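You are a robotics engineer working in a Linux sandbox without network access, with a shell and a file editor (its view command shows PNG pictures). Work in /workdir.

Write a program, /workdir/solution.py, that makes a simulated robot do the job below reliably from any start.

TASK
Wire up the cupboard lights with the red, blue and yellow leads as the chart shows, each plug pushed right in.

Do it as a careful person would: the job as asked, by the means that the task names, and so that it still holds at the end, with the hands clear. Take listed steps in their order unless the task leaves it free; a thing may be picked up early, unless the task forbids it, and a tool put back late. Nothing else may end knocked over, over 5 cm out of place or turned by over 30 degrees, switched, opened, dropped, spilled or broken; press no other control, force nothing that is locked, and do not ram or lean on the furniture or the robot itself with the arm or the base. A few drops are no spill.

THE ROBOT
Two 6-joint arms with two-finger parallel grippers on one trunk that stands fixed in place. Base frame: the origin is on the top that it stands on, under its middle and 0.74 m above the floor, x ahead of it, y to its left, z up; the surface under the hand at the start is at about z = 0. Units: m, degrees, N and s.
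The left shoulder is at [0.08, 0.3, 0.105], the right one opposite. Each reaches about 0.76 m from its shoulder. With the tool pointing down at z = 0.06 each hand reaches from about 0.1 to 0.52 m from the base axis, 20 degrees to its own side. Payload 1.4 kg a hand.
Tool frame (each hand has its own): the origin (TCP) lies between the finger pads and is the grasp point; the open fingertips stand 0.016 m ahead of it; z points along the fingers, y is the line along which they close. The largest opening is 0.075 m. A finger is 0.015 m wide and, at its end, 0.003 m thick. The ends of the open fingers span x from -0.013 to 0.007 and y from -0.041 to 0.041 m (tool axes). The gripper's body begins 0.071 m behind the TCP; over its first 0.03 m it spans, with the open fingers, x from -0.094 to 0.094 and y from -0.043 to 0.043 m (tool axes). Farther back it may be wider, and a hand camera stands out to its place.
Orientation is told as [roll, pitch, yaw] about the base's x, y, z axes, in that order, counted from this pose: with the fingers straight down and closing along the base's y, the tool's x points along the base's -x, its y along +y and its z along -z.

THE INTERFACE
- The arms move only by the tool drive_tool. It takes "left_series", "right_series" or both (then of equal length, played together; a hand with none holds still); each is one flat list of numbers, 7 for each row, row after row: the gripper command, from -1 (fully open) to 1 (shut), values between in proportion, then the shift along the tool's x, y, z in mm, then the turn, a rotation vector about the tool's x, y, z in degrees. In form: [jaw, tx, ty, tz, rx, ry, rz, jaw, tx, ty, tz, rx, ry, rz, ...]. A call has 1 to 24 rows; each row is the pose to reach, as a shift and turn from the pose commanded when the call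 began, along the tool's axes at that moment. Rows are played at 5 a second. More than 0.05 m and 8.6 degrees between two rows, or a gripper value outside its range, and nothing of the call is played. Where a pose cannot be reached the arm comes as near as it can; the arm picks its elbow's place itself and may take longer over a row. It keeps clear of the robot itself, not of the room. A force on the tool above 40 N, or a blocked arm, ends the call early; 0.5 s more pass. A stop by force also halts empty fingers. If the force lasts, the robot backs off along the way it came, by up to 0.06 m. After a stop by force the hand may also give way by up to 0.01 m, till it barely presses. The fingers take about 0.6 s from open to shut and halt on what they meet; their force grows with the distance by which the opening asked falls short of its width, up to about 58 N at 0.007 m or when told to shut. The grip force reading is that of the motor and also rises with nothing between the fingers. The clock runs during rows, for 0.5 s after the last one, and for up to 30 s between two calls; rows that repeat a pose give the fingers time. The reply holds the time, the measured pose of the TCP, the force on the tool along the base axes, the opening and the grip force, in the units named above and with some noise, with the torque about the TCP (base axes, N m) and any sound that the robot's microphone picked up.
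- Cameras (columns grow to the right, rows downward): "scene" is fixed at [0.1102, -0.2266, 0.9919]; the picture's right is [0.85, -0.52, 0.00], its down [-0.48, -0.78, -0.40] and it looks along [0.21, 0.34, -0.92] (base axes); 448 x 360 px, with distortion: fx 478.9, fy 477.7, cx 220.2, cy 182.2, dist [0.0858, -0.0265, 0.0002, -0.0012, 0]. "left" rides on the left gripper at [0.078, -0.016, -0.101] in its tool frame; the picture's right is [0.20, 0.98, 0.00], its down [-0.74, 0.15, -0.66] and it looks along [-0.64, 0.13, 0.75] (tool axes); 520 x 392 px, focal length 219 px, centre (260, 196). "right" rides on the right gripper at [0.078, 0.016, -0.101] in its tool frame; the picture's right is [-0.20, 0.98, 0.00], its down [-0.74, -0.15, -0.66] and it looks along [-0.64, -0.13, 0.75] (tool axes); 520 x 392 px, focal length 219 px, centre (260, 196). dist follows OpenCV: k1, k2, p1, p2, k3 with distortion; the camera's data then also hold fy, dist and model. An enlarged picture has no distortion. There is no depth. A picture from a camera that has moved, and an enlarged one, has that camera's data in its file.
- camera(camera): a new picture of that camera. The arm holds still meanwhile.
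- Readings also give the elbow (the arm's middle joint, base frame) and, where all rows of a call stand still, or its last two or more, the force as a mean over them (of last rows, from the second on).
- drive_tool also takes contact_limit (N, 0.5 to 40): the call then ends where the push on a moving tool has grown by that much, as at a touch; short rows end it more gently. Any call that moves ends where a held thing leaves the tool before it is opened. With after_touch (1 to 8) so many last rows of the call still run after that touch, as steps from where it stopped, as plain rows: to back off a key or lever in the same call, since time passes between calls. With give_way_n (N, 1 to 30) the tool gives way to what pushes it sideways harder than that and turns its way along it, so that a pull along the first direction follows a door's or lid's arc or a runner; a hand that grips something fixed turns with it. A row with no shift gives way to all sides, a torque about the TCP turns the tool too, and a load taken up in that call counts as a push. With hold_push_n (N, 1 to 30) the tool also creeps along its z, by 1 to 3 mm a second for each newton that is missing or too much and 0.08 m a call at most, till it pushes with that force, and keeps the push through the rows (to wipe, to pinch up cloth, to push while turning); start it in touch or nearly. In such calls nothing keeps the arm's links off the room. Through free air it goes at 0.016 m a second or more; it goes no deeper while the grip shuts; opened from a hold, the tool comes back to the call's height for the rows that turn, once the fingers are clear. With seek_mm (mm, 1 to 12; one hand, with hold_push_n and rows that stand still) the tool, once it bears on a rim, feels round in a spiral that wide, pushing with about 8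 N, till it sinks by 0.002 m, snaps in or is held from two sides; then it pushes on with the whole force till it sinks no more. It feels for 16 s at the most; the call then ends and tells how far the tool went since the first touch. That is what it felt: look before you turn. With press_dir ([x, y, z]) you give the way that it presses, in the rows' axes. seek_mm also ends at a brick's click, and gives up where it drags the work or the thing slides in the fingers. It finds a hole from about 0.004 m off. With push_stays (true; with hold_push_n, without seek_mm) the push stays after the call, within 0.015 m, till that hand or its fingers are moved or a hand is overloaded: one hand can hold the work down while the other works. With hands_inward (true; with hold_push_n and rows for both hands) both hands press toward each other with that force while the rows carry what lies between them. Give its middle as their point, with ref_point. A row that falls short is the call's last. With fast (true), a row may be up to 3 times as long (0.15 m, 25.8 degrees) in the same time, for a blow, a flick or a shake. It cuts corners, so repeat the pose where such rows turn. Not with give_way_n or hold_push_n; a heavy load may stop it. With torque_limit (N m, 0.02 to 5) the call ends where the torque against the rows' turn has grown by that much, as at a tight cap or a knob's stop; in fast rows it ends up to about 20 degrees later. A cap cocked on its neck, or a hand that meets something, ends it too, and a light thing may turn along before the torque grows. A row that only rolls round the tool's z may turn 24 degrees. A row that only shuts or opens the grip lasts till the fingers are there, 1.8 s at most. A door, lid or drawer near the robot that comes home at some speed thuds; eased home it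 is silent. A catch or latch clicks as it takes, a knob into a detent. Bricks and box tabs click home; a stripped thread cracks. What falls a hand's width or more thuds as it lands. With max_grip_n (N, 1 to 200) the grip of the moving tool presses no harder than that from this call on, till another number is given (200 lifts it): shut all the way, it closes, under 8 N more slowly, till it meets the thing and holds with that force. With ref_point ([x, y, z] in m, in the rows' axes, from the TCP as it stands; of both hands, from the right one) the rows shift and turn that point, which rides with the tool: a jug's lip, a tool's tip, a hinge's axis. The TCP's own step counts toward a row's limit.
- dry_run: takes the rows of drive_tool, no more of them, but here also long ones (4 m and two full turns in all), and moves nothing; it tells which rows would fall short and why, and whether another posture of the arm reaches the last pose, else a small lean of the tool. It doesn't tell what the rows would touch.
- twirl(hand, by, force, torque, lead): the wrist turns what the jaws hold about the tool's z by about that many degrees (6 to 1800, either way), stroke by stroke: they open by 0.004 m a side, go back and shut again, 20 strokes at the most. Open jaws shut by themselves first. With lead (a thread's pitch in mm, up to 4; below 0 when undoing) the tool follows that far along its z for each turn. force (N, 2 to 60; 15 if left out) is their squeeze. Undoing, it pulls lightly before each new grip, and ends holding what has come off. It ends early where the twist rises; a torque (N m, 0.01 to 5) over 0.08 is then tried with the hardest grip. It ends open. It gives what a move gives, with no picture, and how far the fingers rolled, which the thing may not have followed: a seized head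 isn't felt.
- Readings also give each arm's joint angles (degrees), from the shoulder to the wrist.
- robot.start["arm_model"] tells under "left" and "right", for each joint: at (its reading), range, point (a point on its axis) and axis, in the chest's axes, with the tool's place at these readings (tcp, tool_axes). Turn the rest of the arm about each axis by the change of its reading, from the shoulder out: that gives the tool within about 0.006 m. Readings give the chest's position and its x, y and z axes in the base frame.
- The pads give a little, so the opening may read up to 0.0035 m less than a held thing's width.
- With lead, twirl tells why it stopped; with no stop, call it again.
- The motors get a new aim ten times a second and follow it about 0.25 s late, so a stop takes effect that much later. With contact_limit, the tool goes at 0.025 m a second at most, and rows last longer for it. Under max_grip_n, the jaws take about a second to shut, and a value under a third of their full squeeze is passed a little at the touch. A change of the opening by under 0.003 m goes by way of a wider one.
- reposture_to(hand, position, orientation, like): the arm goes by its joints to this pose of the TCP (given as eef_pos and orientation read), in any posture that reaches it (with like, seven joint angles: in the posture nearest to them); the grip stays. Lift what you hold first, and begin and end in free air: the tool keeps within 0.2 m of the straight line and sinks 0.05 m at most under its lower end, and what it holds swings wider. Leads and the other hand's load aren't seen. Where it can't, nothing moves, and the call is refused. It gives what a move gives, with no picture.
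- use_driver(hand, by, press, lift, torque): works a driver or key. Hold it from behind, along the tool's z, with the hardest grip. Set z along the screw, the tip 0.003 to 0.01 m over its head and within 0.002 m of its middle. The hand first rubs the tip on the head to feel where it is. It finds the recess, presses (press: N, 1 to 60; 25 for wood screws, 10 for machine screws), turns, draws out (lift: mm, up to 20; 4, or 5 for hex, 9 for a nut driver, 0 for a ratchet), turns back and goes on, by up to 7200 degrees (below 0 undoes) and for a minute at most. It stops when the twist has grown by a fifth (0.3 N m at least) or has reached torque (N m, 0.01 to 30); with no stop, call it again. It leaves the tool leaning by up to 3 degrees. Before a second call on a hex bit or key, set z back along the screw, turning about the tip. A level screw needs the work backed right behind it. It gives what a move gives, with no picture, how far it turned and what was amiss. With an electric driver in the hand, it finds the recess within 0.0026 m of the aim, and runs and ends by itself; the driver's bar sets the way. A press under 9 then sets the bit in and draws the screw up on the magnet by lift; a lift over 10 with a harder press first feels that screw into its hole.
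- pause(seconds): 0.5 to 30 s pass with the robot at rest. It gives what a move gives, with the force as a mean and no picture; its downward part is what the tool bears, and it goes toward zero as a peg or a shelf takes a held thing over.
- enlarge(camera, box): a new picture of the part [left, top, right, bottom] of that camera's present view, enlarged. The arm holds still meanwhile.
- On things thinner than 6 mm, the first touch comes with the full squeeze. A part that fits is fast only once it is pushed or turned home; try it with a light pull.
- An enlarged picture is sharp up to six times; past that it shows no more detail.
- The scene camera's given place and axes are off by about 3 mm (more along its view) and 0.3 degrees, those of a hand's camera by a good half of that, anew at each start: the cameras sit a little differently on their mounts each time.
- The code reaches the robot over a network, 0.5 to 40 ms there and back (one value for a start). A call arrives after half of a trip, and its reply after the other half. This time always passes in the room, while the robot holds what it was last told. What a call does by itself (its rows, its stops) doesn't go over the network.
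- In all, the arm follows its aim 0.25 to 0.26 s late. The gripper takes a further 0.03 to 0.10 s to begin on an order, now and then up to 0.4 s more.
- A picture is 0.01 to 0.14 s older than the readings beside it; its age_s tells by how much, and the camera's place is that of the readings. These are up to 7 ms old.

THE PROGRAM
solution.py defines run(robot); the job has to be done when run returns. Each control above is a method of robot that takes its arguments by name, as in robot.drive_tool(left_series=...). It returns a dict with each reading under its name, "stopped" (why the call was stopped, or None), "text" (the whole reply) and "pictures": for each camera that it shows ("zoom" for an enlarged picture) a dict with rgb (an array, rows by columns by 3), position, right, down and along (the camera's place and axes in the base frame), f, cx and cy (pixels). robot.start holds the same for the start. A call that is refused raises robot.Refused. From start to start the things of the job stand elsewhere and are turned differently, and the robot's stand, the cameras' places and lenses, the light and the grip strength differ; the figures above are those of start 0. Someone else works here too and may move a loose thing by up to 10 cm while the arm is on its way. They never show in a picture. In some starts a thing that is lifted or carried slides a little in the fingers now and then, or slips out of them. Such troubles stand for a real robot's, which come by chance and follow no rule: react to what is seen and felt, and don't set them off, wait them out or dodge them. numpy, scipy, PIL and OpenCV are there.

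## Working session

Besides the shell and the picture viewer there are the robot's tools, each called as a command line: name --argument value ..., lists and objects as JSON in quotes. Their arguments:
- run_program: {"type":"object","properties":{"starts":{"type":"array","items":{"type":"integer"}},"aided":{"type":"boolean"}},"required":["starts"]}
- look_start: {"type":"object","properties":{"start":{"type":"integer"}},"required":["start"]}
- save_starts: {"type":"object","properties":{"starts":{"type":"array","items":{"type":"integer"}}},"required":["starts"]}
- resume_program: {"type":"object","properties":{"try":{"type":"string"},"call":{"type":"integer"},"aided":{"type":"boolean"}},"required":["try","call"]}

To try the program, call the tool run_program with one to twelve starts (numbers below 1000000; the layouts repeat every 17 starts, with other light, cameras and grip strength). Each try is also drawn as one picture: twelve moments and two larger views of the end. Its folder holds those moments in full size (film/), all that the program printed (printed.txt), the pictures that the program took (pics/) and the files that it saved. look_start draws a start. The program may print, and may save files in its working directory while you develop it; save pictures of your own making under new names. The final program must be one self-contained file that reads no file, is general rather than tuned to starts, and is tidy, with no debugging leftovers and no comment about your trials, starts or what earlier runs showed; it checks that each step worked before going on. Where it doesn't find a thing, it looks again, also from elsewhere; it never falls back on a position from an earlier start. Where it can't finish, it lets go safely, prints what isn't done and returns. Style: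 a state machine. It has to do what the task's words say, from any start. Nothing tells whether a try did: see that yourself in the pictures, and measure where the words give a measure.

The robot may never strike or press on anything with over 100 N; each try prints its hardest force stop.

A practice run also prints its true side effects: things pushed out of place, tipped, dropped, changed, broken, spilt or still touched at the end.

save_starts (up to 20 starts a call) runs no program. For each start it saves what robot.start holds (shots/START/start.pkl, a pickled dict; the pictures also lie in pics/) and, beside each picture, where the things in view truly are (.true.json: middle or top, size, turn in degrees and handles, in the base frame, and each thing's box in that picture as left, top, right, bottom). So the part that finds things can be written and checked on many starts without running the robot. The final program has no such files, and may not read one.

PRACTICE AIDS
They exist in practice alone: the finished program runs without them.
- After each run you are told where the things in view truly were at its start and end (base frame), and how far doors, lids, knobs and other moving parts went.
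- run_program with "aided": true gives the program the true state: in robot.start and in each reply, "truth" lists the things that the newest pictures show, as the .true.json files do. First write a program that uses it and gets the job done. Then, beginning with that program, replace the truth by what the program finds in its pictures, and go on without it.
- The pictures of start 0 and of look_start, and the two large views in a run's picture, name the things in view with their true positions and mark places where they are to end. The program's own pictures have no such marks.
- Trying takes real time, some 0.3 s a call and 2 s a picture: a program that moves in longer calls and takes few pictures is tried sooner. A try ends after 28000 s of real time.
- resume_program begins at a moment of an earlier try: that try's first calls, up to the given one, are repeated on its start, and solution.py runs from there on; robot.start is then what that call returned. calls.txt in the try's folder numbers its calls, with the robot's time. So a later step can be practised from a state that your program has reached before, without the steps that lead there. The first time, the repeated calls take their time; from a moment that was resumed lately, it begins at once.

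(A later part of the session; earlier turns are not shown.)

```bash
cd /workdir && cat src/c_plug.py src/d_bench.py
```

```text
# ---------------------------------------------------------------- the plugs
# A plug's frame lies in the middle of the body's front face, with x along the pin.

PLUG_WIDTH, PLUG_LENGTH, PIN_LENGTH = np.array([13.0, 25.0, 9.0]) * MM
MIDDLE, TIP = -X * PLUG_LENGTH / 2, X * PIN_LENGTH
# How far a plug may be from where it is expected: along and about its x, y and z, in mm and degrees.
LYING = (20, 20, 0.3, 1.5, 1.5, 30)
GRIPPED = (1, 3, 0.3, 3, 0.7, 5)
CARRIED = (0.5, 0.4, 0.7, 1, 2, 1)
SOCKETED = (6, 0.5, 0.4, 8, 2, 2)
TINTS = {  # a mix of red, green and blue that is zero for grey and wood; the leading channel; the least ratio
    "red": ((1.0, -1.6, 0.6), 0, 0.27),
    "blue": ((-0.6, -0.4, 1.0), 2, 0.24),
    "yellow": ((-0.4, 1.4, -1.0), 1, 0.38),
}


def plug_parts(width=12.7, length=24.9, rounding=1.45, boot=(4.05, 2.35, 36.3)):
    """Points that span the body, the boot and the first bit of the lead."""
    quarter = np.linspace(0, 90, 5) * DEG
    octant = np.array([(np.cos(a) * np.cos(b), np.cos(a) * np.sin(b), np.sin(a)) for a in quarter for b in quarter])
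    corner = np.array([length, width, width]) / 2 + rounding * (octant - 1)
    body = np.vstack([corner * (x, y, z) for x in (-1, 1) for y in (-1, 1) for z in (-1, 1)]) - X * 12.5

    def rings(*cuts):
        return np.array([(-x, y, z) for x, radius in cuts for y, z in arc(0, 0, radius, radius, 0, 360)])

    return body * MM, rings((25, boot[0]), (boot[2], boot[1])) * MM, rings((37, 2.0), (44, 2.6)) * MM


PLUG_PARTS = plug_parts()


def tint(view, colour):
    """How strongly each pixel has the colour, and how far that is above the least for a lead."""
    if colour not in view.tints:
        grey = np.median((view.rgb[::4, ::4] + 4) / (view.gray[::4, ::4, None] + 4), axis=(0, 1))
        rgb = cv2.GaussianBlur(view.rgb / np.clip(grey, 0.8, 1.2).astype(np.float32), (0, 0), 0.6)
        mix, channel, least = TINTS[colour]
        strength = rgb @ np.float32(mix)
        view.tints[colour] = strength, strength / (rgb[..., channel] + 12) / np.float32(least)
    return view.tints[colour]


def colour_mask(view, colour):
    return (tint(view, colour)[1] > 1).astype(np.float32)


def silhouette(view, points):
    """The corners of the points' outline in the picture: places, pixels and the sides' outward normals."""
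    pixels = view.project(points)
    order = cv2.convexHull(pixels.astype(np.float32), returnPoints=False).ravel()
    order = np.r_[order, order[0]]
    sides = np.diff(pixels[order], axis=0)
    return points[order], pixels[order], sides[:, ::-1] * (1, -1) / (norm(sides)[:, None] + 1e-9)


def plug_outline(view, plug, hidden_side=0):
    """Places on the plug's outline, with their pixels and outward normals. A finger may hide one side."""
    shapes = [silhouette(view, plug @ part) for part in PLUG_PARTS]
    scale = view.f / view.depth(plug.p)
    pieces = []
    for shape in shapes[:2]:
        corners, pixels, normals = shape
        way = np.r_[0, np.cumsum(norm(np.diff(pixels, axis=0)))]
        stops = np.linspace(0, way[-1], int(np.clip(way[-1] / scale / (0.6 * MM), 8, 200)), endpoint=False)
        places = np.array([np.interp(stops, way, c) for c in corners.T]).T
        outline = view.project(places)
        x, y, _ = (plug.inverse() @ places).T
        free = (x < -23 * MM) | (hidden_side * y < 2.8 * MM - 0.13 * x) | (hidden_side == 0)
        for other in shapes:
            if other is not shape:
                free &= (outline @ other[2].T - (other[1][:-1] * other[2]).sum(axis=1)).max(axis=1) > 0.4 * MM * scale
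        pieces.append((places[free], outline[free], normals[np.searchsorted(way, stops, "right") - 1][free]))
    return map(np.concatenate, zip(*pieces))


def search_plug(view, colour, guesses, reach, hidden_side=0):
    """The guess, shifted across the line of sight by up to reach, whose outline fits the colour best."""
    mask = colour_mask(view, colour)
    steps = np.arange(-reach, reach + 1e-9, MM)
    shifts = np.stack(np.meshgrid(steps, steps), axis=-1).reshape(-1, 2)
    best = (-1, None)
    for guess in guesses:
        _, outline, normals = plug_outline(view, guess, hidden_side)
        scale = view.f / view.depth(guess.p)
        pixels = outline[None, ::2] + scale * shifts[:, None]
        gap = normals[::2] * max(1.2 * MM * scale, 1)
        score = ((view.sample(mask, pixels - gap) - view.sample(mask, pixels + gap)) * view.shows(pixels)).mean(axis=1)
        if score.max() > best[0]:
            best = (score.max(), guess.shifted(view.pose.R[:, :2] @ shifts[score.argmax()]))
    return best


def edge_misses(view, colour, outline, normals, reach, blur):
    """How far outside each point of an outline the colour ends, in pixels, and where it does end."""
    strength, ratio = tint(view, colour)
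    steps = np.arange(-reach - blur, reach + blur, blur / 6)
    pixels = outline[:, None] + steps[None, :, None] * normals[:, None]
    profile = view.sample(strength, pixels)
    drop = profile[:, :-12] - profile[:, 12:]
    edge = (view.sample(ratio, pixels)[:, :-12] > 0.85) & (drop > 0.45 * profile[:, :-12]) & (drop > 5)
    at = (drop * edge).argmax(axis=1)
    rows = np.arange(len(at))
    window = profile[rows[:, None], at[:, None] + np.arange(13)]
    share = np.clip((window - window[:, -1:]) / np.maximum(drop[rows, at], 1)[:, None], 0, 1)
    return steps[at] + blur / 6 * (share.sum(axis=1) - 0.5), edge[rows, at] & view.shows(outline, reach)


def fit_plug(view, colour, start, expected, freedom, hidden_side=0):
    """Fits a plug's outline to the picture. Returns its pose and the share of the outline that fits."""
    plug, axes = start, np.kron(np.eye(2), expected.R)
    prior = axes / (freedom * np.repeat([MM, DEG], 3)) ** 2 @ axes.T
    for reach in np.array([2.5, 2, 1.5, 1, 0.7, 0.7, 0.7]) * MM:
        places, outline, normals = plug_outline(view, plug, hidden_side)
        scale = view.f / view.depth(plug.p)
        misses, met = edge_misses(view, colour, outline, normals, max(reach * scale, 2), max(0.4 * MM * scale, 2))
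        slopes = view.f * normals @ view.pose.R[:, :2].T - np.outer(((outline - view.centre) * normals).sum(axis=1), view.pose.R[:, 2])
        slopes /= view.depth(places)[:, None]
        slopes = np.hstack([slopes, np.cross(places - plug.p, slopes)])
        noise = max(0.25 * reach * scale, 0.5)
        weights = met / (noise ** 2 + misses ** 2) / (1 + misses ** 2 / (2 * noise) ** 2) / 3
        information = prior + slopes.T @ (weights[:, None] * slopes)
        plug = plug.stepped(np.linalg.solve(information, slopes.T @ (weights * misses) - prior @ expected.step_to(plug)))
    return plug, np.mean(met & (abs(misses) < max(0.45 * MM * scale, 0.9)))


def locate_plug(view, colour, expected, freedom, reach, hidden_side=0):
    """Looks for a plug within reach of where it is expected. Returns what fit_plug does."""
    _, start = search_plug(view, colour, [expected], reach, hidden_side)
    return fit_plug(view, colour, start, expected, freedom, hidden_side)


def lying(middle, heading):
    R = turn(Z * heading)
    return Pose([middle[0], middle[1], PLUG_WIDTH / 2] - R @ MIDDLE, R)


def on_bench(points):
    """Which points lie on the open bench in front of the board or beside its ends."""
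    x, y = points[..., 0], abs(points[..., 1])
    return (x > -0.32) & (y < 0.32) & ((x < -5 * MM) | (y > 0.263) & (x < 0.07))


def rate_lying(view, colour, guess):
    """Fits a plug on the bench and rates it: the outline must fit and the lead must leave at the back."""
    plug, share = fit_plug(view, colour, guess, guess, LYING)
    axis = np.array([np.linspace(-30, -42, 6), np.linspace(10, 20, 6)])[..., None] * X * MM
    behind, ahead = view.sample(colour_mask(view, colour), view.project(plug @ axis)).mean(axis=1)
    return share + (behind - ahead) / 2, plug


def find_plugs(view, colour):
    """The plugs of a colour that lie on the bench, as (rating, pose)."""
    mask = cv2.morphologyEx(colour_mask(view, colour), cv2.MORPH_CLOSE, np.ones((3, 3))).astype(np.uint8)
    thickness = cv2.distanceTransform(mask, cv2.DIST_L2, 5)
    rows, columns = np.nonzero((thickness > 1.9) & (thickness == cv2.dilate(thickness, np.ones((5, 5)))))
    places = view.hit(np.c_[columns, rows] + 0.5, PLUG_WIDTH / 2)
    radii = thickness[rows, columns] * view.depth(places) / view.f
    plugs, tried = [], []
    for k in np.argsort(-radii):
        place = places[k]
        if not (5 * MM < radii[k] < 13 * MM and on_bench(place)) or any(norm(place - other) < 16 * MM for other in tried):
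            continue
        tried.append(place)
        score, guess = search_plug(view, colour, [lying(place, heading) for heading in np.arange(0, 360, 15) * DEG], 7 * MM)
        if score > 0.35:
            middle = view.hit(view.project(guess @ MIDDLE), PLUG_WIDTH / 2)
            fits = [rate_lying(view, colour, lying(middle, guess.heading + flip)) for flip in (0, np.pi)]
            rating, plug = max(fits, key=lambda fit: fit[0])
            if rating > 0.7 and on_bench(plug @ MIDDLE):
                plugs.append((rating, plug))
    return plugs


# ---------------------------------------------------------------- what lies on the bench
# Obstacles are rows of x, y, z and radius.

LEAD_RADIUS = 2.5 * MM
LEAD_GRIP = 1.5 * MM  # the opening asked for on a lead
LINK = 3 * MM  # between the points of a strand
CELLS = np.mgrid[-320:70:2, -320:320:2, 2.5:3].transpose(1, 2, 3, 0)[:, :, 0] * MM
NEIGHBOUR_BOXES = np.array([  # room left for the racks and the tool block beyond the board's ends
    [[-170, -360, 0], [200, -287, 46]],
    [[-170, 300, 0], [60, 360, 30]],
    [[-75, 304, 0], [5, 360, 80]],
    [[-70, 309, 0], [0, 360, 190]],
]) * MM
End = namedtuple("End", "place plug strand")  # a lead's loose end; its plug or its strand may be unseen


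def balls(places, radius):
    return np.c_[places, np.broadcast_to(radius, len(places))]


def lid(low, high):
    """Points all over the top of a box."""
    xs, ys = (np.linspace(low[k], high[k], int((high[k] - low[k]) / (8 * MM)) + 2) for k in (0, 1))
    return np.array([(x, y, high[2]) for x in xs for y in ys])


FIXTURES = balls(np.vstack([lid(*box) for box in (*BOARD_BOXES, *NEIGHBOUR_BOXES)]), 0)


def plug_balls(plug):
    along, radii = np.array([(5, -5, -12.5, -20, -31, -41), (3, 7.5, 7.5, 7.5, 4.5, 3)]) * MM
    return balls(plug @ np.outer(along, X), radii)


def trace(points):
    """The middle lines of the strands that the points form; gaps where leads cross are bridged."""
    if len(points) == 0:
        return []
    tree = cKDTree(points)
    links = tree.sparse_distance_matrix(tree, 26 * MM, output_type="coo_matrix").tocsr().power(2)
    count, labels = csgraph.connected_components(links)
    strands = []
    for members in (np.flatnonzero(labels == label) for label in range(count)):
        end = members[0]
        for _ in range(2):
            costs, before = csgraph.dijkstra(links, indices=end, return_predecessors=True)
            end = members[costs[members].argmax()]
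        path = [end]
        while before[path[-1]] >= 0:
            path.append(before[path[-1]])
        line = np.array([points[near].mean(axis=0) for near in tree.query_ball_point(points[path], 7 * MM)])
        strands.append(resample(line, LINK))
    return [strand for strand in strands if len(strand) > 8]


class Bench:
    """The loose plugs and the course of each lead, as some views show them."""

    def __init__(self, views, seated):
        self.seated, self.plugs, self.strands = dict(seated), {}, {}
        for colour in TINTS:
            seen, fits = np.zeros(CELLS.shape[:2], bool), []
            for view in views:
                pixels = view.project(CELLS)
                near = abs(CELLS[..., 1] - view.pose.p[1]) < 0.2
                seen |= near & view.shows(pixels) & (view.sample(colour_mask(view, colour), pixels) > 0.5)
                fits += [(rating + view.f / view.depth(plug.p) / 1e4, plug) for rating, plug in find_plugs(view, colour)]
            points = CELLS[seen & on_bench(CELLS)]
            self.strands[colour] = trace(points[::len(points) // 3000 + 1])
            plugs = []
            for _, plug in sorted(fits, key=lambda fit: -fit[0]):
                if all(norm(plug @ MIDDLE - other @ MIDDLE) > 12.5 * MM for other in plugs):
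                    plugs.append(plug)
            self.plugs[colour] = [self.facing_out(plug, colour) for plug in plugs[:2]]

    def ways(self, colour, plug=None):
        """A lead's strands, each from either end; with a plug, those that begin on it."""
        ways = [way for strand in self.strands[colour] for way in (strand, strand[::-1])]
        return [way for way in ways if plug is None or norm(way[0] - plug @ MIDDLE) < 25 * MM]

    def facing_out(self, plug, colour):
        """The plug, turned round if its lead seems to leave at its front."""
        ways = [way for way in self.ways(colour, plug) if len(way) > 20]
        backward = ways and all((plug.inverse() @ way[16])[0] > 5 * MM for way in ways)
        return lying(plug @ MIDDLE, plug.heading + np.pi) if backward else plug

    def ends(self, colour):
        """The loose ends of a lead, from right to left."""
        sockets = [socket_place(name) * (0, 1, 0) for name, held in self.seated.items() if held == colour]
        ends = [End(plug @ MIDDLE, plug, max(self.ways(colour, plug), key=len, default=None))
                for plug in self.plugs[colour][:2 - len(sockets)]]
        for way in sorted(self.ways(colour), key=lambda way: -way[0, 0] - abs(way[0, 1]) / 2):
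            taken = sockets + [end.place for end in ends]
            if len(taken) < 2 and len(way) > 15 and all(norm(way[0] - place) > 30 * MM for place in taken):
                ends.append(End(way[0], None, way))
        return sorted(ends, key=lambda end: end.place[1])

    def hard(self):
        """What the gripper must not touch."""
        return np.vstack([FIXTURES, *(plug_balls(Pose(socket_place(name))) for name in self.seated)])

    def loose_plugs(self, but=None):
        plugs = [plug for plugs in self.plugs.values() for plug in plugs if plug is not but]
        return np.vstack([np.zeros((0, 4)), *map(plug_balls, plugs)])

    def leads(self, colour, but, within=12 * MM):
        """The points of all leads, but for those of one colour that lie along a line."""
        points, line = [np.zeros((0, 3))], cKDTree(but)
        for other, strands in self.strands.items():
            points += [strand[(other != colour) | (line.query(strand)[0] > within)] for strand in strands]
        return balls(np.vstack(points), LEAD_RADIUS)


def follow_plug(view, colour, plug):
    """A lying plug as a nearer view shows it; None if it is no longer there."""
    guesses = [lying(plug @ MIDDLE, plug.heading + swing * DEG) for swing in (0, -8, 8)]
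    _, guess = search_plug(view, colour, guesses, 10 * MM)
    rating, found = rate_lying(view, colour, lying(view.hit(view.project(guess @ MIDDLE), PLUG_WIDTH / 2), guess.heading))
    step = plug.step_to(found)
    return found if rating > 0.75 and norm(step[:3]) < 10 * MM and norm(step[3:]) < 15 * DEG else None


def follow_lead(view, colour, pinch):
    """A place on a lead, shifted across it to where a nearer view shows it; None if it is no longer there."""
    across = np.arange(-12, 12.1, 0.5) * MM
    points = np.stack(np.broadcast_arrays(np.arange(-8, 9)[:, None] * MM, across, LEAD_RADIUS), axis=-1)
    cover = view.sample(colour_mask(view, colour), view.project(pinch @ points)).mean(axis=0)
    if cover.max() < 0.5:
        return None
    return pinch.shifted(pinch.R @ Y * np.average(across, weights=cover ** 4))
```

```bash
cd /workdir && cat src/e_arm.py
```

```text
# ---------------------------------------------------------------- the arms

JOINTS = [0, 1, 3, 4, 5, 6]
LAG_UP = np.array([0.27, 0.85, 0.65, 0.5, 0.5, 0.5]) * DEG  # how far a rising joint trails its command
LAG_DOWN = np.array([0.27, 0.95, 0.95, 0.6, 0.45, 0.45]) * DEG
OFFSET_DOUBT = np.array([1.0, 1.0, 1.2, 2.0, 2.0, 2.0]) * DEG  # of the joints' readings: what stays ...
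SLACK_DOUBT = np.array([0.3, 0.15, 0.2, 0.45, 0.45, 0.45]) * DEG  # ... and what changes as they move
STIFFNESS = np.array([80.0, 80.0, 80.0, 14.0, 10.0, 10.0])  # N m per radian
WIDEST = 75 * MM


class Hindered(Exception):
    """A move ended before its goal."""


class Chain:
    """An arm's kinematics in the robot's base frame."""

    def __init__(self, model, chest):
        self.zero = np.array(model["at"])[JOINTS] * DEG
        self.limits = np.array(model["range"])[JOINTS] * DEG
        self.points = np.array(model["point"])[JOINTS] + chest
        self.axes = np.array(model["axis"])[JOINTS]
        self.axes /= norm(self.axes)[:, None]
        self.tool = Pose(np.add(model["tcp"], chest), Rotation.from_matrix(np.array(model["tool_axes"]).T).as_matrix())

    def links(self, joints):
        link = Pose(np.zeros(3))
        for point, axis, angle in zip(self.points, self.axes, joints - self.zero):
            R = turn(axis * angle)
            link = link @ Pose(point - R @ point, R)
            yield link

    def pose(self, joints):
        return list(self.links(joints))[-1] @ self.tool

    def slopes(self, joints, place):
        """How a pose at this place, which rides with the tool, steps as each joint turns."""
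        links = list(self.links(joints))
        points = np.array([link @ point for link, point in zip(links, self.points)])
        axes = np.array([link.R @ axis for link, axis in zip(links, self.axes)])
        return np.vstack([np.cross(axes, place - points).T, axes.T])

    def solve(self, goal, joints):
        for _ in range(40):
            pose = self.pose(joints)
            slopes = self.slopes(joints, pose.p)
            change = np.linalg.solve(slopes.T @ slopes + 1e-6 * np.eye(6), slopes.T @ pose.step_to(goal))
            joints = joints + change / max(1, abs(change).max() / (15 * DEG))
            if abs(change).max() < 1e-5:
                break
        return joints

    def margin(self, joints):
        return min((joints - self.limits[:, 0]).min(), (self.limits[:, 1] - joints).min())


class Calibration:
    """A Kalman filter for the base's pose in the board's frame and the errors of the joint readings."""

    def __init__(self, base):
        self.reset(base)

    def reset(self, base):
        self.base = base
        self.errors = np.zeros(24)  # for each hand: six offsets, then six slacks
        doubt = np.r_[25 * MM, 25 * MM, 1 * MM, 0.2 * DEG, 0.2 * DEG, 4 * DEG, np.tile(np.r_[OFFSET_DOUBT, SLACK_DOUBT], 2)]
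        self.doubt = np.diag(doubt ** 2)

    def joint_errors(self, side):
        return self.errors.reshape(2, 2, 6)[side].sum(axis=0)

    def loosen(self, side, travel):
        kept = 0.9 * np.exp(-abs(travel) / (3 * DEG))
        scale, slack = np.ones(30), slice(12 + 12 * side, 18 + 12 * side)
        scale[slack] = kept
        self.errors *= scale[6:]
        self.doubt *= np.outer(scale, scale)
        self.doubt[slack, slack] += np.diag((1 - kept ** 2) * SLACK_DOUBT ** 2)

    def camera(self, arm):
        """The pose of an arm's camera, and how it steps with the filter's state."""
        joints = arm.joints + self.joint_errors(arm.side)
        camera = arm.chain.pose(joints) @ arm.mount
        pose = self.base @ camera
        slopes = np.zeros((6, 30))
        slopes[:, :6] = np.eye(6)
        slopes[:3, 3:6] = -skew(pose.p)
        by_joint = np.kron(np.eye(2), self.base.R) @ arm.chain.slopes(joints, camera.p)
        slopes[:, 6 + 12 * arm.side:18 + 12 * arm.side] = np.tile(by_joint, 2)
        return pose, slopes

    def learn(self, arm, seen, information, gradient):
        """Takes in a sighting, which put the arm's camera at the pose seen."""
        base, errors, change = self.base, self.errors, np.zeros(30)
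        for _ in range(3):
            pose, slopes = self.camera(arm)
            gain = self.doubt @ slopes.T @ np.linalg.inv(np.eye(6) + information @ slopes @ self.doubt @ slopes.T)
            change = gain @ (gradient - information @ (seen.step_to(pose) - slopes @ change))
            self.base, self.errors = Pose(change[:3], turn(change[3:6])) @ base, errors + change[6:]
        doubt = self.doubt - gain @ information @ slopes @ self.doubt
        self.doubt = (doubt + doubt.T) / 2


class Arm:
    """One arm with its gripper and camera. Its goals and poses are in the board's frame."""

    def __init__(self, robot, hand, calibration):
        self.robot, self.hand, self.side, self.calibration = robot, hand, HANDS.index(hand), calibration
        self.chain = Chain(robot.start["arm_model"][hand], robot.start["chest position"])
        self.joints = self.chain.zero
        self.read(robot.start)
        self.outward = 1 - 2 * self.side  # along y, to the arm's own side
        self.aim = self.joints  # the joint angles last commanded ...
        self.adrift = False  # ... unless a row has fallen short
        self.opening = WIDEST
        self.picture = robot.start["pictures"][hand]
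        self.mount = self.chain.pose(self.joints).inverse() @ camera_pose(self.picture)

    def read(self, reply):
        roll, pitch, yaw = np.array(reply[self.hand + "_orientation"]) * DEG
        tool = Pose(reply[self.hand + "_eef_pos"], pointing(yaw, pitch, roll))
        joints = self.chain.solve(tool, np.array(reply[self.hand + "_joint angles"])[JOINTS] * DEG)
        self.calibration.loosen(self.side, joints - self.joints)
        self.joints, self.reply = joints, reply
        self.gap = reply[self.hand + "_finger_gap"]
        self.force = self.calibration.base.R @ reply[self.hand + "_contact_force"]

    @property
    def pose(self):
        return self.calibration.base @ self.chain.pose(self.joints + self.calibration.joint_errors(self.side))

    def readings_at(self, goal):
        """What the joints will read with the tool at the goal."""
        errors = self.calibration.joint_errors(self.side)
        return self.chain.solve(self.calibration.base.inverse() @ goal, self.joints + errors) - errors

    def series(self, aims):
        """The rows that take the tool from its present command through these joint angles."""
        origin, rows = self.chain.pose(self.aim).inverse(), []
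        for aim in aims:
            row = origin @ self.chain.pose(aim)
            rows += [1 - 2 * self.opening / WIDEST, *row.p / MM, *turn_vector(row.R) / DEG]
        return {self.hand + "_series": [float(n) for n in rows]}

    def reaches(self, *goals):
        """Whether the tool gets to the goals in easy postures, with room to spare towards the robot's body."""
        aims = []
        for goal in goals:
            aims.append(self.readings_at(goal.shifted(-X * 8 * MM)))
            if (self.chain.margin(aims[-1]) < 4 * DEG or aims[-1][2] < 28 * DEG
                    or goal.p[1] * self.outward < -70 * MM):
                return False
        return "fall short" not in self.robot.dry_run(**self.series(aims))["text"]

    def drive(self, aims, **options):
        """Commands these joint angles in turn."""
        for first in range(0, len(aims), 24):
            self.read(self.robot.drive_tool(**self.series(aims[first:first + 24]), **options))
            short = "out of reach" in self.reply["text"]
            if short or self.reply["stopped"]:
                self.aim, self.adrift = self.joints, not self.reply["stopped"]
                raise Hindered
            self.aim = aims[first:first + 24][-1]

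    def lag(self, travel, now):
        """How far the command must lead joints that travel so far."""
        return np.where(abs(travel) < 0.06 * DEG, now, np.where(travel > 0, LAG_UP, -LAG_DOWN))

    def move(self, *goals, stride=25 * MM, rest=4, **options):
        """Goes through the goals on straight lines."""
        aims, pose, joints, lag = [], self.pose, self.joints, self.aim - self.joints
        for goal in goals:
            step = pose.step_to(goal)
            count = int(max(norm(step[:3]) / stride, norm(step[3:]) / (5 * DEG))) + 1
            for share in np.arange(1, count + 1) / count:
                ahead = self.readings_at(pose.stepped(step * share))
                lag = self.lag(ahead - joints, lag)
                joints = ahead
                aims.append(joints + lag)
            pose = goal
        self.drive(self.playable(aims + aims[-1:] * rest), **options)

    def travel(self, *goals):
        """A move that ends in free air, where the command can't be far from the readings."""
        self.move(*goals, stride=40 * MM, rest=3)
        if self.adrift:
            self.aim = self.joints + np.clip(self.aim - self.joints, -1.2 * LAG_DOWN, 1.2 * LAG_UP)

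    def playable(self, aims):
        """The aims, with more put between those that are too far apart for one row."""
        rows = []
        for start, end in zip([self.aim] + aims, aims):
            step = self.chain.pose(start).step_to(self.chain.pose(end))
            count = int(max(norm(step[:3]) / (45 * MM), norm(step[3:]) / (8 * DEG))) + 1
            rows += [start + (end - start) * k / count for k in range(1, count + 1)]
        return rows

    def nudge(self, point, place):
        """Brings a point of the tool to a place nearby with the first three joints, sparing the slack wrist."""
        slopes = self.chain.slopes(self.joints, self.chain.pose(self.joints) @ point)[:3, :3]
        travel = np.r_[np.linalg.solve(slopes, (place - self.pose @ point) @ self.calibration.base.R), np.zeros(3)]
        lag = self.aim - self.joints
        needed = self.lag(travel, lag)
        lag = np.where(lag * needed > 0.6 * needed ** 2, lag, needed)
        self.drive(self.playable([self.joints + lag + travel * share for share in (0.3, 0.65, 1, 1, 1)]))

    def ease(self, aim, rest=2):
        """Shifts the command gently to joint angles nearby."""
        self.drive(self.playable([self.aim + (aim - self.aim) * share for share in (0.3, 0.65, 1)] + [aim] * rest))

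    def load(self, point, force):
        """How far the command must lead the joints for a point of the tool to push with a force."""
        slopes = self.chain.slopes(self.joints, self.chain.pose(self.joints) @ point)[:3]
        return force @ self.calibration.base.R @ slopes / STIFFNESS

    def grip(self, opening):
        self.opening = opening
        self.drive([self.aim] * 3)

    def view(self, picture):
        """The picture as a view, its pose set right by the board's marks where they show."""
        pose, slopes = self.calibration.camera(self)
        view, doubt = View(picture, pose), slopes @ self.calibration.doubt @ slopes.T
        sighting = sight_board(view, doubt, 5 if np.trace(doubt[:3, :3]) > (6 * MM) ** 2 else 2)
        if sighting:
            self.calibration.learn(self, view.pose, *sighting)
            view.pose = self.calibration.camera(self)[0]
        return view

    def look(self):
        return self.view(self.robot.camera(camera=self.hand)["pictures"][self.hand])

    def zoom(self, place, width):
        """An enlarged view round a place, so many pixels of the whole picture wide."""
        whole = View(self.picture, self.calibration.camera(self)[0])
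        half = whole.size * width / whole.size[0] / 2
        middle = np.clip(whole.project(place), half, whole.size - half)
        box = [int(round(n)) for n in (*middle - half, *middle + half)]
        return self.view(self.robot.enlarge(camera=self.hand, box=box)["pictures"]["zoom"])
```

```bash
cd /workdir && cat src/f_plan.py
```

```text
# ---------------------------------------------------------------- what to do next

FINGERTIP = np.array([-3.5, 0, 16]) * MM  # the fingers' leading corner, in the tool's frame
LEAN = -15 * DEG  # the pitch of a grasp that keeps the gripper off the board while a plug goes in
UPRIGHT = 8 * DEG  # that of a grasp close to the robot's body
LEADS = {colour: sorted(sockets, key=SOCKETS.get) for colour, *sockets in CHART}  # sockets from right to left


@dataclass
class Errand:
    """One end of a lead, how it is taken, and where it goes: into its socket, or else to a spot."""

    colour: str
    socket: str
    arm: Arm
    plug: Pose = None
    pitch: float = LEAN
    opening: float = 24 * MM
    pinch: Pose = None  # where the lead is taken if its plug can't be: x points along it to the plug
    yaw: float = 0.0  # of the tool, from that of the pinch
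    tail: float = 0.0  # the length from the pinch to the plug's tip
    spot: Pose = None
    held: Pose = None  # the plug in the tool's frame, while it is in the fingers

    def laid_at(self, spot):
        """The tool's pose as it leaves the end at a spot."""
        if self.pinch is None:
            return grasp(spot, self.pitch)
        place = (spot @ (TIP - X * self.tail)) * (1, 1, 0) + 3 * MM * Z
        return fingers_at(place, np.clip(wrap(spot.heading + self.yaw), -60 * DEG, 60 * DEG), UPRIGHT)


def fingers_at(place, yaw, pitch):
    R = pointing(yaw, pitch)
    return Pose(place - R @ FINGERTIP, R)


def grasp(plug, pitch=LEAN):
    return fingers_at(plug @ (-14.5 * MM * X) - 3.5 * MM * Z, plug.heading, pitch)


def clearance(tool, opening, obstacles):
    """The least gap between the obstacles and the gripper, the room between its fingers included."""
    x, y, z = (tool.inverse() @ obstacles[:, :3]).T / MM
    up, half = 16 - z, opening / MM / 2
    thickness = np.maximum(3 + 0.18 * up, 0.47 * up - 3.4)
    fingers = np.max([0.8 * (-3.5 - x) - 0.6 * up, x - 7 - 0.2 * up, abs(y) - half - thickness, -up, up - 87], axis=0)
    body = np.max([abs(x) - 94, abs(y) - max(43, half + 27), 87 - up], axis=0)
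    return (np.minimum(fingers, body) * MM - obstacles[:, 3]).min(initial=1)


def gap(some, others):
    """The least gap between two sets of balls."""
    return (norm(some[:, None, :3] - others[:, :3]) - some[:, 3:] - others[:, 3]).min(initial=1)


def room(tool, opening, hard, plugs, leads):
    """How much room the gripper has to spare as it comes down to a pose."""
    way = min(clearance(tool.shifted(Z * height * MM), opening, hard) for height in (0, 40, 90))
    return min(way - 4 * MM, clearance(tool, opening, plugs) - 2 * MM, clearance(tool, opening, leads) - 0.5 * MM)


def covered(place, colour):
    """Whether a plug that lies here would end up under or inside the loop of a lead that is plugged in."""
    right, left = (socket_place(name)[1] for name in LEADS[colour])
    return right - 30 * MM < place[1] < left + 30 * MM and place[0] > -150 * MM


class Planner:
    """Chooses the next errand for the bench as it lies."""

    def __init__(self, arms, bench, tries):
        self.arms, self.bench, self.tries, self.hard = arms, bench, tries, bench.hard()

    def open_ends(self, colour):
        """The loose ends of a lead with their sockets; none unless all were found."""
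        sockets, ends = [name for name in LEADS[colour] if name not in self.bench.seated], self.bench.ends(colour)
        return list(zip(ends, sockets)) if len(ends) == len(sockets) else []

    def arms_for(self, socket):
        """The arm that serves a socket, then the other."""
        return self.arms if SOCKETS[socket] > 0 else self.arms[::-1]

    def next_errand(self, colour):
        ends = self.open_ends(colour)
        for later in list(LEADS)[list(LEADS).index(colour) + 1:] if ends else []:
            for end, socket in self.open_ends(later):
                if covered(end.place, colour) and self.tries[socket, "shift"] < 3:
                    errand = self.shift(later, end, socket)
                    if errand:
                        return errand
        errands = []
        for end, socket in ends:
            errand = self.by_plug(colour, end, socket, self.arms_for(socket)[:1], [LEAN])
            if errand:
                errands.append(errand)
            elif self.tries[socket, "shift"] < 8 and (errand := self.shift(colour, end, socket)):
                return errand
        return max(errands, key=lambda errand: self.lane(errand), default=None)

    def lane(self, errand):
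        """How far the other loose plugs lie from the way into the errand's socket."""
        way = balls(socket_place(errand.socket) * (0, 1, 0) - np.outer(np.arange(0, 90, 10) * MM, X), 0)
        return gap(way, self.bench.loose_plugs(errand.plug))

    def around(self, colour, plug):
        """The obstacles for a grasp of a plug."""
        own = plug @ np.outer(np.arange(10, -45, -5) * MM, X)
        return self.hard, self.bench.loose_plugs(plug), self.bench.leads(colour, own)

    def by_plug(self, colour, end, socket, arms, pitches):
        if end.plug is None or self.tries[socket, "grasp"] >= 2:
            return None
        obstacles = self.around(colour, end.plug)
        for arm, pitch in product(arms, pitches):
            tool = grasp(end.plug, pitch)
            opening = next((o for o in np.array([32, 28, 24, 21]) * MM if room(tool, o, *obstacles) > 0), None)
            if opening and arm.reaches(tool.shifted(Z * 90 * MM), tool):
                return Errand(colour, socket, arm, end.plug, pitch, opening)
        return None

    def by_lead(self, colour, end, socket):
        if end.strand is None:
            return None
        unseen = PIN_LENGTH if end.plug else 45 * MM
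        first = int(((54 * MM if end.plug else 12 * MM)) / LINK) + 3 * self.tries[socket, "pinch"] % 9
        for k in range(first, min(first + 50, len(end.strand) - 4), 2):
            tangent = end.strand[k - 3] - end.strand[k + 3]
            pinch = Pose(end.strand[k] * (1, 1, 0), turn(Z * np.arctan2(tangent[1], tangent[0])))
            leads = self.bench.leads(colour, end.strand[max(k - 8, 0):k + 9])
            for yaw, pitch in product(np.array([0, -20, 20, 180, 160, -160]) * DEG, (LEAN, UPRIGHT)):
                tool = fingers_at(pinch.p, pinch.heading + yaw, pitch)
                if abs(wrap(pinch.heading + yaw)) > 100 * DEG or room(tool, 21 * MM, self.hard, self.bench.loose_plugs(), leads) < 0:
                    continue
                for arm in self.arms_for(socket):
                    if arm.reaches(tool.shifted(Z * 90 * MM), tool):
                        return Errand(colour, socket, arm, end.plug, pitch, 21 * MM, pinch, yaw, k * LINK + unseen)
        return None

    def shift(self, colour, end, socket):
        """An errand that takes an end to a better spot on the bench."""
        errand = self.by_plug(colour, end, socket, self.arms_for(socket), [LEAN, UPRIGHT]) or self.by_lead(colour, end, socket)
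        if errand:
            errand.spot = self.free_spot(errand, end.place)
        return errand if errand and errand.spot else None

    def free_spot(self, errand, place):
        """A spot near the errand's socket where its plug will be easy to take when its turn comes."""
        colour, home = errand.colour, socket_place(errand.socket)[1]
        partner = next(name for name in LEADS[colour] if name != errand.socket)
        lane = socket_place(partner)[1]
        others = [end.place for end in self.bench.ends(colour) if norm(end.place - place) > 15 * MM]
        anchor = max(others, key=lambda other: norm(other - place), default=socket_place(partner))
        earlier = list(LEADS)[:list(LEADS).index(colour)]
        hard = np.vstack([self.hard, *(plug_balls(Pose(socket_place(name))) for lead in earlier for name in LEADS[lead])])
        plugs = self.bench.loose_plugs(errand.plug)
        leads = self.bench.leads(colour, place[None], 50 * MM)
        nearest = -75 if errand.pinch else -45
        spots = []
        for x, y, heading in product(np.arange(nearest, -190, -8) * MM, np.arange(-248, 249, 4) * MM, (0, -0.4, 0.4)):
            if not any(covered((x + 8 * MM, y + side * 4 * MM), lead) for lead in earlier for side in (-1, 1)):
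                stretch = np.hypot(x - anchor[0], y - anchor[1]) - abs(home - lane) - 70 * MM
                cost = np.hypot((x + 60 * MM) / 2, y - home) + 0.1 * np.hypot(x - place[0], y - place[1]) + 0.04 * abs(heading)
                spots.append((cost + 3 * max(stretch, 0) + 3 * max(30 * MM - abs(y - lane), 0) * (x > -0.12), (x, y), heading))
        server, best, least = self.arms_for(errand.socket)[0], None, 1.0
        for cost, middle, heading in sorted(spots):
            if cost > least:
                break
            spot = lying(middle, heading)
            spare = min(room(grasp(spot), 28 * MM, hard, plugs, leads), gap(plug_balls(spot), np.vstack([plugs, leads])))
            cost += 25 * max((12 * MM if errand.pinch else 3 * MM) - spare, 0) / (3 if errand.pinch else 1)
            if cost < least - 2 * MM and errand.arm.reaches(errand.laid_at(spot)) and server.reaches(grasp(spot)):
                best, least = spot, cost
        return best
```

```bash
cd /workdir && cat src/g_job.py
```

```text
# ---------------------------------------------------------------- the job

BOARD_AHEAD = Pose([-0.38, -0.06, 0])  # the search for the board begins at arm's length ahead of the base
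LOOKOUTS = (  # for the left hand, mirrored for the right: x, y, z in mm, then yaw and pitch in degrees
    (-110, 160, 160, 0, -8),
    (-190, 130, 150, -10, 0),
    (-80, 240, 160, 0, -10),
    (-120, 95, 150, 0, -8),
)
PARKING = (-90, 245, 160, 0, -10)
CARRYING_HEIGHT = 50 * MM
SURVEYS, MISHAPS = 50, 25  # at the most


class State(Enum):
    FIND_BOARD = auto()
    SURVEY = auto()
    PLAN = auto()
    TAKE_LEAD = auto()
    LAY_LEAD = auto()
    TAKE_PLUG = auto()
    LAY_PLUG = auto()
    CARRY = auto()
    AIM = auto()
    PUSH = auto()
    LET_GO = auto()
    TAKE_IN_SOCKET = auto()
    INSPECT = auto()
    RECOVER = auto()
    FINISH = auto()
    DONE = auto()


def station(arm, x, y, z, yaw, pitch):
    return Pose(np.array([x, y * arm.outward, z]) * MM, pointing(yaw * arm.outward * DEG, pitch * DEG))


def lead_of(socket):
    return next(colour for colour, sockets in LEADS.items() if socket in sockets)


class Job:
    """The state machine: each state is a method that returns the next state."""

    def __init__(self, robot):
        self.robot = robot
        self.calibration = Calibration(BOARD_AHEAD)
        self.arms = [Arm(robot, hand, self.calibration) for hand in HANDS]
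        self.sighted = set()  # the arms whose cameras have had a good view of the board
        self.seated = {}  # socket: colour
        self.tries = Counter()
        self.planner = self.errand = None

    def run(self):
        state = State.FIND_BOARD
        while state is not State.DONE:
            self.tries[state] += 1
            try:
                state = getattr(self, state.name.lower())()
            except (Hindered, self.robot.Refused):
                state = State.RECOVER if self.tries[State.RECOVER] < MISHAPS else State.FINISH

    @property
    def colour(self):
        """The first lead that isn't plugged in at both ends."""
        return next((colour for colour, sockets in LEADS.items() if not set(sockets) <= set(self.seated)), None)

    # ---- looking

    def find_board(self):
        pictures = [arm.picture for arm in self.arms]
        for lookout in LOOKOUTS:
            for shift in product((0, 70 * MM, -70 * MM), repeat=2):
                self.calibration.reset(BOARD_AHEAD.shifted([*shift, 0]))
                if max([arm.view(picture).marks for arm, picture in zip(self.arms, pictures)]) >= 7:
                    return State.SURVEY
            self.calibration.reset(BOARD_AHEAD)
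            for arm in self.arms:
                arm.travel(station(arm, *lookout))
            pictures = [self.robot.camera(camera=hand)["pictures"][hand] for hand in HANDS]
        print("The board was not found.")
        return State.FINISH

    def survey(self):
        """Looks at the bench from one lookout after another, till the next lead's plugs are found."""
        if self.colour is None:
            return State.INSPECT
        if self.tries[State.SURVEY] > SURVEYS:
            return State.FINISH
        self.errand, views, stuck = None, [], self.tries["stuck"]
        for lookout in np.add(LOOKOUTS, (-12 * stuck, -10 * stuck, -5 * stuck, 0, 0)):
            for arm in self.arms:
                arm.opening = WIDEST
                arm.travel(station(arm, *lookout))
                view = arm.look()
                if view.marks >= 6:
                    self.sighted.add(arm)
                views += [view] if arm in self.sighted else []
            self.planner = Planner(self.arms, Bench(views, self.seated), self.tries)
            ends = self.planner.open_ends(self.colour)
            if len(self.sighted) == 2 and ends and all(end.plug for end, _ in ends) and not stuck:
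                break
        return State.PLAN

    def plan(self):
        self.errand = self.planner.next_errand(self.colour) if len(self.sighted) == 2 else None
        if self.errand is None:
            self.tries["stuck"] += 1
            for socket in LEADS[self.colour]:
                self.tries[socket, "grasp"] = 0
            return State.SURVEY if self.tries["stuck"] < 4 else State.FINISH
        self.tries["stuck"] = 0
        self.make_way(self.errand.arm)
        self.errand.arm.opening = self.errand.opening
        return State.TAKE_LEAD if self.errand.pinch else State.TAKE_PLUG

    def make_way(self, arm):
        """Parks the other arm, and brings this one to where it can turn freely."""
        for each, place in ((self.arms[1 - arm.side], PARKING), (arm, LOOKOUTS[0])):
            if norm(each.pose.p - station(each, *place).p) > 15 * MM:
                each.travel(station(each, *place))

    # ---- shifting an end by its lead

    def take_lead(self):
        errand, arm = self.errand, self.errand.arm
        self.tries[errand.socket, "pinch"] += 1
        pinch = errand.pinch
        for height in np.array([90, 40, 12, -1.5]) * MM:
            arm.move(fingers_at(pinch.p + Z * height, pinch.heading + errand.yaw, errand.pitch))
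            if 0 < height < 50 * MM:
                pinch = follow_lead(arm.look(), errand.colour, pinch)
                if pinch is None:
                    return State.RECOVER
        arm.grip(LEAD_GRIP)
        return State.LAY_LEAD if LEAD_GRIP + 0.8 * MM < arm.gap < 9 * MM else State.RECOVER

    def lay_lead(self):
        """Lifts the lead till its plug hangs, and lowers it backward so that the plug lies down facing the board."""
        errand, arm = self.errand, self.errand.arm
        self.count_shift()
        last, start = errand.laid_at(errand.spot), arm.pose @ FINGERTIP
        yaw, tip = wrap(last.heading + np.pi), errand.spot @ TIP * (1, 1, 0)
        top = min(errand.tail + 25 * MM, 145 * MM)
        path = [fingers_at(start + Z * top, errand.pinch.heading + errand.yaw, LEAN), fingers_at(tip + Z * top, yaw, LEAN)]
        for angle in np.array([75, 55, 35, 15]) * DEG:
            place = tip + errand.spot.R @ (-X * errand.tail * np.cos(angle)) + Z * min(errand.tail, top) * np.sin(angle) ** 1.5
            path.append(fingers_at(place, yaw, UPRIGHT + (LEAN - UPRIGHT) * np.sin(angle)))
        arm.move(*path, last, stride=14 * MM)
        self.open_and_rise(14 * MM)
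        return State.SURVEY

    def count_shift(self):
        self.tries[self.errand.socket, "shift"] += 1
        self.tries[self.errand.socket, "grasp"] = 0

    # ---- handling a plug

    def take_plug(self):
        errand, arm = self.errand, self.errand.arm
        self.tries[errand.socket, "grasp"] += 0.7
        plug = errand.plug
        arm.travel(grasp(plug, errand.pitch).shifted(Z * 90 * MM))
        for height in np.array([42, 14, 0]) * MM:
            arm.move(grasp(plug, errand.pitch).shifted(Z * height))
            plug = follow_plug(arm.look(), errand.colour, plug)
            if plug is None:
                return State.RECOVER
        for _ in range(3):
            goal = grasp(plug, errand.pitch) @ FINGERTIP
            if np.all(abs((goal - arm.pose @ FINGERTIP) @ plug.R) < np.array([2, 2.5, 1.3]) * MM):
                break
            arm.nudge(FINGERTIP, goal)
            plug = follow_plug(arm.look(), errand.colour, plug) or plug
        if not self.close_on(plug):
            return State.RECOVER
        self.tries[errand.socket, "grasp"] = 0
        return State.LAY_PLUG if errand.spot else State.CARRY

    def close_on(self, plug):
        """Grips a plug. Returns whether its body is squarely between the fingers."""
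        errand, arm = self.errand, self.errand.arm
        errand.held = arm.pose.inverse() @ plug
        arm.grip(0)
        if abs(arm.gap - 12 * MM) < 1.8 * MM and self.measure_hold(GRIPPED)[0] > 0.5:
            return True
        errand.held = None
        return False

    def measure_hold(self, freedom):
        """Finds the plug in the fingers. Returns how well it fits and how it has stepped."""
        errand, arm = self.errand, self.errand.arm
        view = arm.zoom(arm.pose @ errand.held @ MIDDLE, 110)
        expected = arm.pose @ errand.held
        plug, share = locate_plug(view, errand.colour, expected, freedom, 6 * MM, -arm.outward)
        errand.held = arm.pose.inverse() @ plug
        return share, expected.step_to(plug)

    def hold_is_true(self):
        share, step = self.measure_hold(CARRIED)
        return share > 0.5 and norm(step[:3]) < 1.5 * MM and norm(step[3:]) < 4 * DEG

    def lay_plug(self):
        errand, arm = self.errand, self.errand.arm
        last, here = errand.laid_at(errand.spot), arm.pose
        lifted = last.shifted(Z * (CARRYING_HEIGHT - PLUG_WIDTH / 2))
        arm.move(Pose([*here.p[:2], lifted.p[2]], here.R), lifted, last.shifted(Z * 14 * MM), stride=18 * MM)
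        arm.look()
        arm.move(last.shifted(Z * 0.5 * MM))
        self.count_shift()
        self.open_and_rise(24 * MM)
        return State.SURVEY

    def open_and_rise(self, opening, height=90 * MM):
        arm, self.errand.held = self.errand.arm, None
        arm.grip(opening)
        arm.travel(arm.pose.shifted(Z * 25 * MM), arm.pose.shifted(Z * (height - arm.pose.p[2] + 16 * MM)))

    def tip_at(self, depth, rise=0.0):
        """The tool's pose with the held plug in line with its socket and the pin's tip at this depth."""
        return Pose(socket_place(self.errand.socket) + X * depth + Z * rise - TIP) @ self.errand.held.inverse()

    def carry(self):
        errand, arm = self.errand, self.errand.arm
        plug = arm.pose @ errand.held
        ready = self.tip_at(-38 * MM, CARRYING_HEIGHT - SOCKET_HEIGHT * MM)
        turned = Pose([min(plug.p[0], -45 * MM), plug.p[1], CARRYING_HEIGHT]) @ errand.held.inverse()
        arm.move(arm.pose.shifted(Z * (CARRYING_HEIGHT - plug.p[2])), turned, ready, self.tip_at(-24 * MM, 2 * MM), stride=18 * MM)
        self.tries[errand.socket, "push"] = 0
        return State.AIM

    def aim(self):
        """Leads the pin into the mouth of its socket, with a look after each step."""
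        errand, arm = self.errand, self.errand.arm
        arm.look()
        arm.move(self.tip_at(-14 * MM))
        arm.look()
        for depth in np.array([-8, -4, -1, 2]) * MM:
            if depth in (-8 * MM, -1 * MM) and not self.hold_is_true():
                return State.RECOVER
            arm.nudge(errand.held @ TIP, socket_place(errand.socket) + X * depth)
            arm.look()
        return State.PUSH

    def push(self):
        """Pushes along the pin ever harder, keeping the plug straight, till it snaps in."""
        errand, arm = self.errand, self.errand.arm
        tip, hole, axes = errand.held @ TIP, socket_place(errand.socket), self.tip_at(0).R
        trim = arm.aim - arm.joints
        for count, force in enumerate((2, 5, 8, 11, 14, 17, 20)):
            place = arm.pose @ tip
            straight = arm.readings_at(Pose(place - axes @ tip, axes))
            trim = trim + (0.6 * (straight - arm.joints) if count else 0)
            arm.ease(straight + trim + arm.load(tip, X * force + (hole - place) * (0, 1, 1) / MM), rest=3)
            if "snap" in arm.reply.get("heard", ""):
                return State.LET_GO
            arm.look()
            miss = arm.pose @ tip - hole
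            if miss[0] > PIN_LENGTH - 2 * MM:
                return State.LET_GO
            if norm(miss[1:]) > 3 * MM:
                break
        self.tries[errand.socket, "push"] += 1
        if self.tries[errand.socket, "push"] > 1:
            return State.RECOVER
        arm.ease(arm.joints)
        arm.move(self.tip_at(-20 * MM))
        return State.AIM

    def let_go(self):
        errand, arm = self.errand, self.errand.arm
        arm.ease(arm.joints)
        errand.held = None
        arm.grip(24 * MM)
        arm.move(arm.pose.shifted(Z * 40 * MM - X * 8 * MM))
        return self.check_socket() or self.go_on()

    def go_on(self):
        self.open_and_rise(24 * MM, 110 * MM)
        return State.SURVEY

    def check_socket(self):
        """Looks at the plug in the errand's socket. Returns None if it is right in, else the state that mends it."""
        errand, arm = self.errand, self.errand.arm
        home = Pose(socket_place(errand.socket))
        self.seated.pop(errand.socket, None)
        for shift in ((0, 0, 0), (-15, 0, 15), (5, -10 * arm.outward, 15)):
            if any(shift):
                arm.move(grasp(home).shifted((Z * 40 + shift) * MM))
            arm.look()
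            plug, share = locate_plug(arm.zoom(home @ MIDDLE, 110), errand.colour, home, SOCKETED, 8 * MM)
            if share > 0.55 and plug.p[0] > -1.8 * MM:
                self.seated[errand.socket] = errand.colour
                return None
            if share > 0.55 and self.tries[errand.socket, "again"] < 3:
                errand.plug = plug
                return State.TAKE_IN_SOCKET
        return self.go_on()

    def take_in_socket(self):
        """Takes hold of a plug that stands out of its socket."""
        errand, arm = self.errand, self.errand.arm
        self.tries[errand.socket, "again"] += 1
        for height in (14 * MM, 0):
            arm.move(grasp(errand.plug).shifted(Z * height))
            arm.look()
        self.tries[errand.socket, "push"] = 0
        return State.PUSH if self.close_on(errand.plug) else State.RECOVER

    # ---- ending

    def inspect(self):
        """Checks that no plug has been drawn out since it went in."""
        for socket in sorted(self.seated, key=SOCKETS.get):
            arm, above = self.planner.arms_for(socket)[0], grasp(Pose(socket_place(socket))).shifted(Z * 45 * MM - X * 8 * MM)
            if self.errand.arm is not arm:
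                self.open_and_rise(24 * MM, 110 * MM)
                self.make_way(arm)
            self.errand = Errand(lead_of(socket), socket, arm)
            arm.opening = 24 * MM
            arm.travel(above)
            if mending := self.check_socket():
                return mending
        return State.FINISH

    def recover(self):
        """After a mishap: puts down a plug that is still held, or else lets go where the hand is."""
        errand = self.errand
        if errand is None:
            return State.SURVEY if self.sighted else State.FIND_BOARD
        arm, held, errand.held = errand.arm, errand.held, None
        if held and arm.gap > 3 * MM:
            arm.ease(arm.joints)
            if arm.pose.p[2] > 30 * MM and (arm.pose @ held).p[0] > -30 * MM:
                arm.move(arm.pose.shifted(-X * 30 * MM))
            errand.spot = errand.spot or self.planner.free_spot(errand, errand.plug @ MIDDLE)
            if errand.spot:
                return State.LAY_PLUG
        self.open_and_rise(errand.opening, max(90 * MM, arm.pose.p[2]))
        return State.SURVEY

    def finish(self):
        for arm in self.arms:
            try:
                arm.grip(max(arm.opening, 24 * MM))
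                arm.travel(Pose([*arm.pose.p[:2], max(arm.pose.p[2], 120 * MM)], arm.pose.R), station(arm, *PARKING))
            except (Hindered, self.robot.Refused):
                print(f"The {arm.hand} arm could not be parked.")
        missing = [f"{colour} lead in {socket}" for colour, sockets in LEADS.items() for socket in sockets if socket not in self.seated]
        print("Not done: " + ", ".join(missing) if missing else "All six plugs are pushed right in.")
        return State.DONE


def run(robot):
    Job(robot).run()
```

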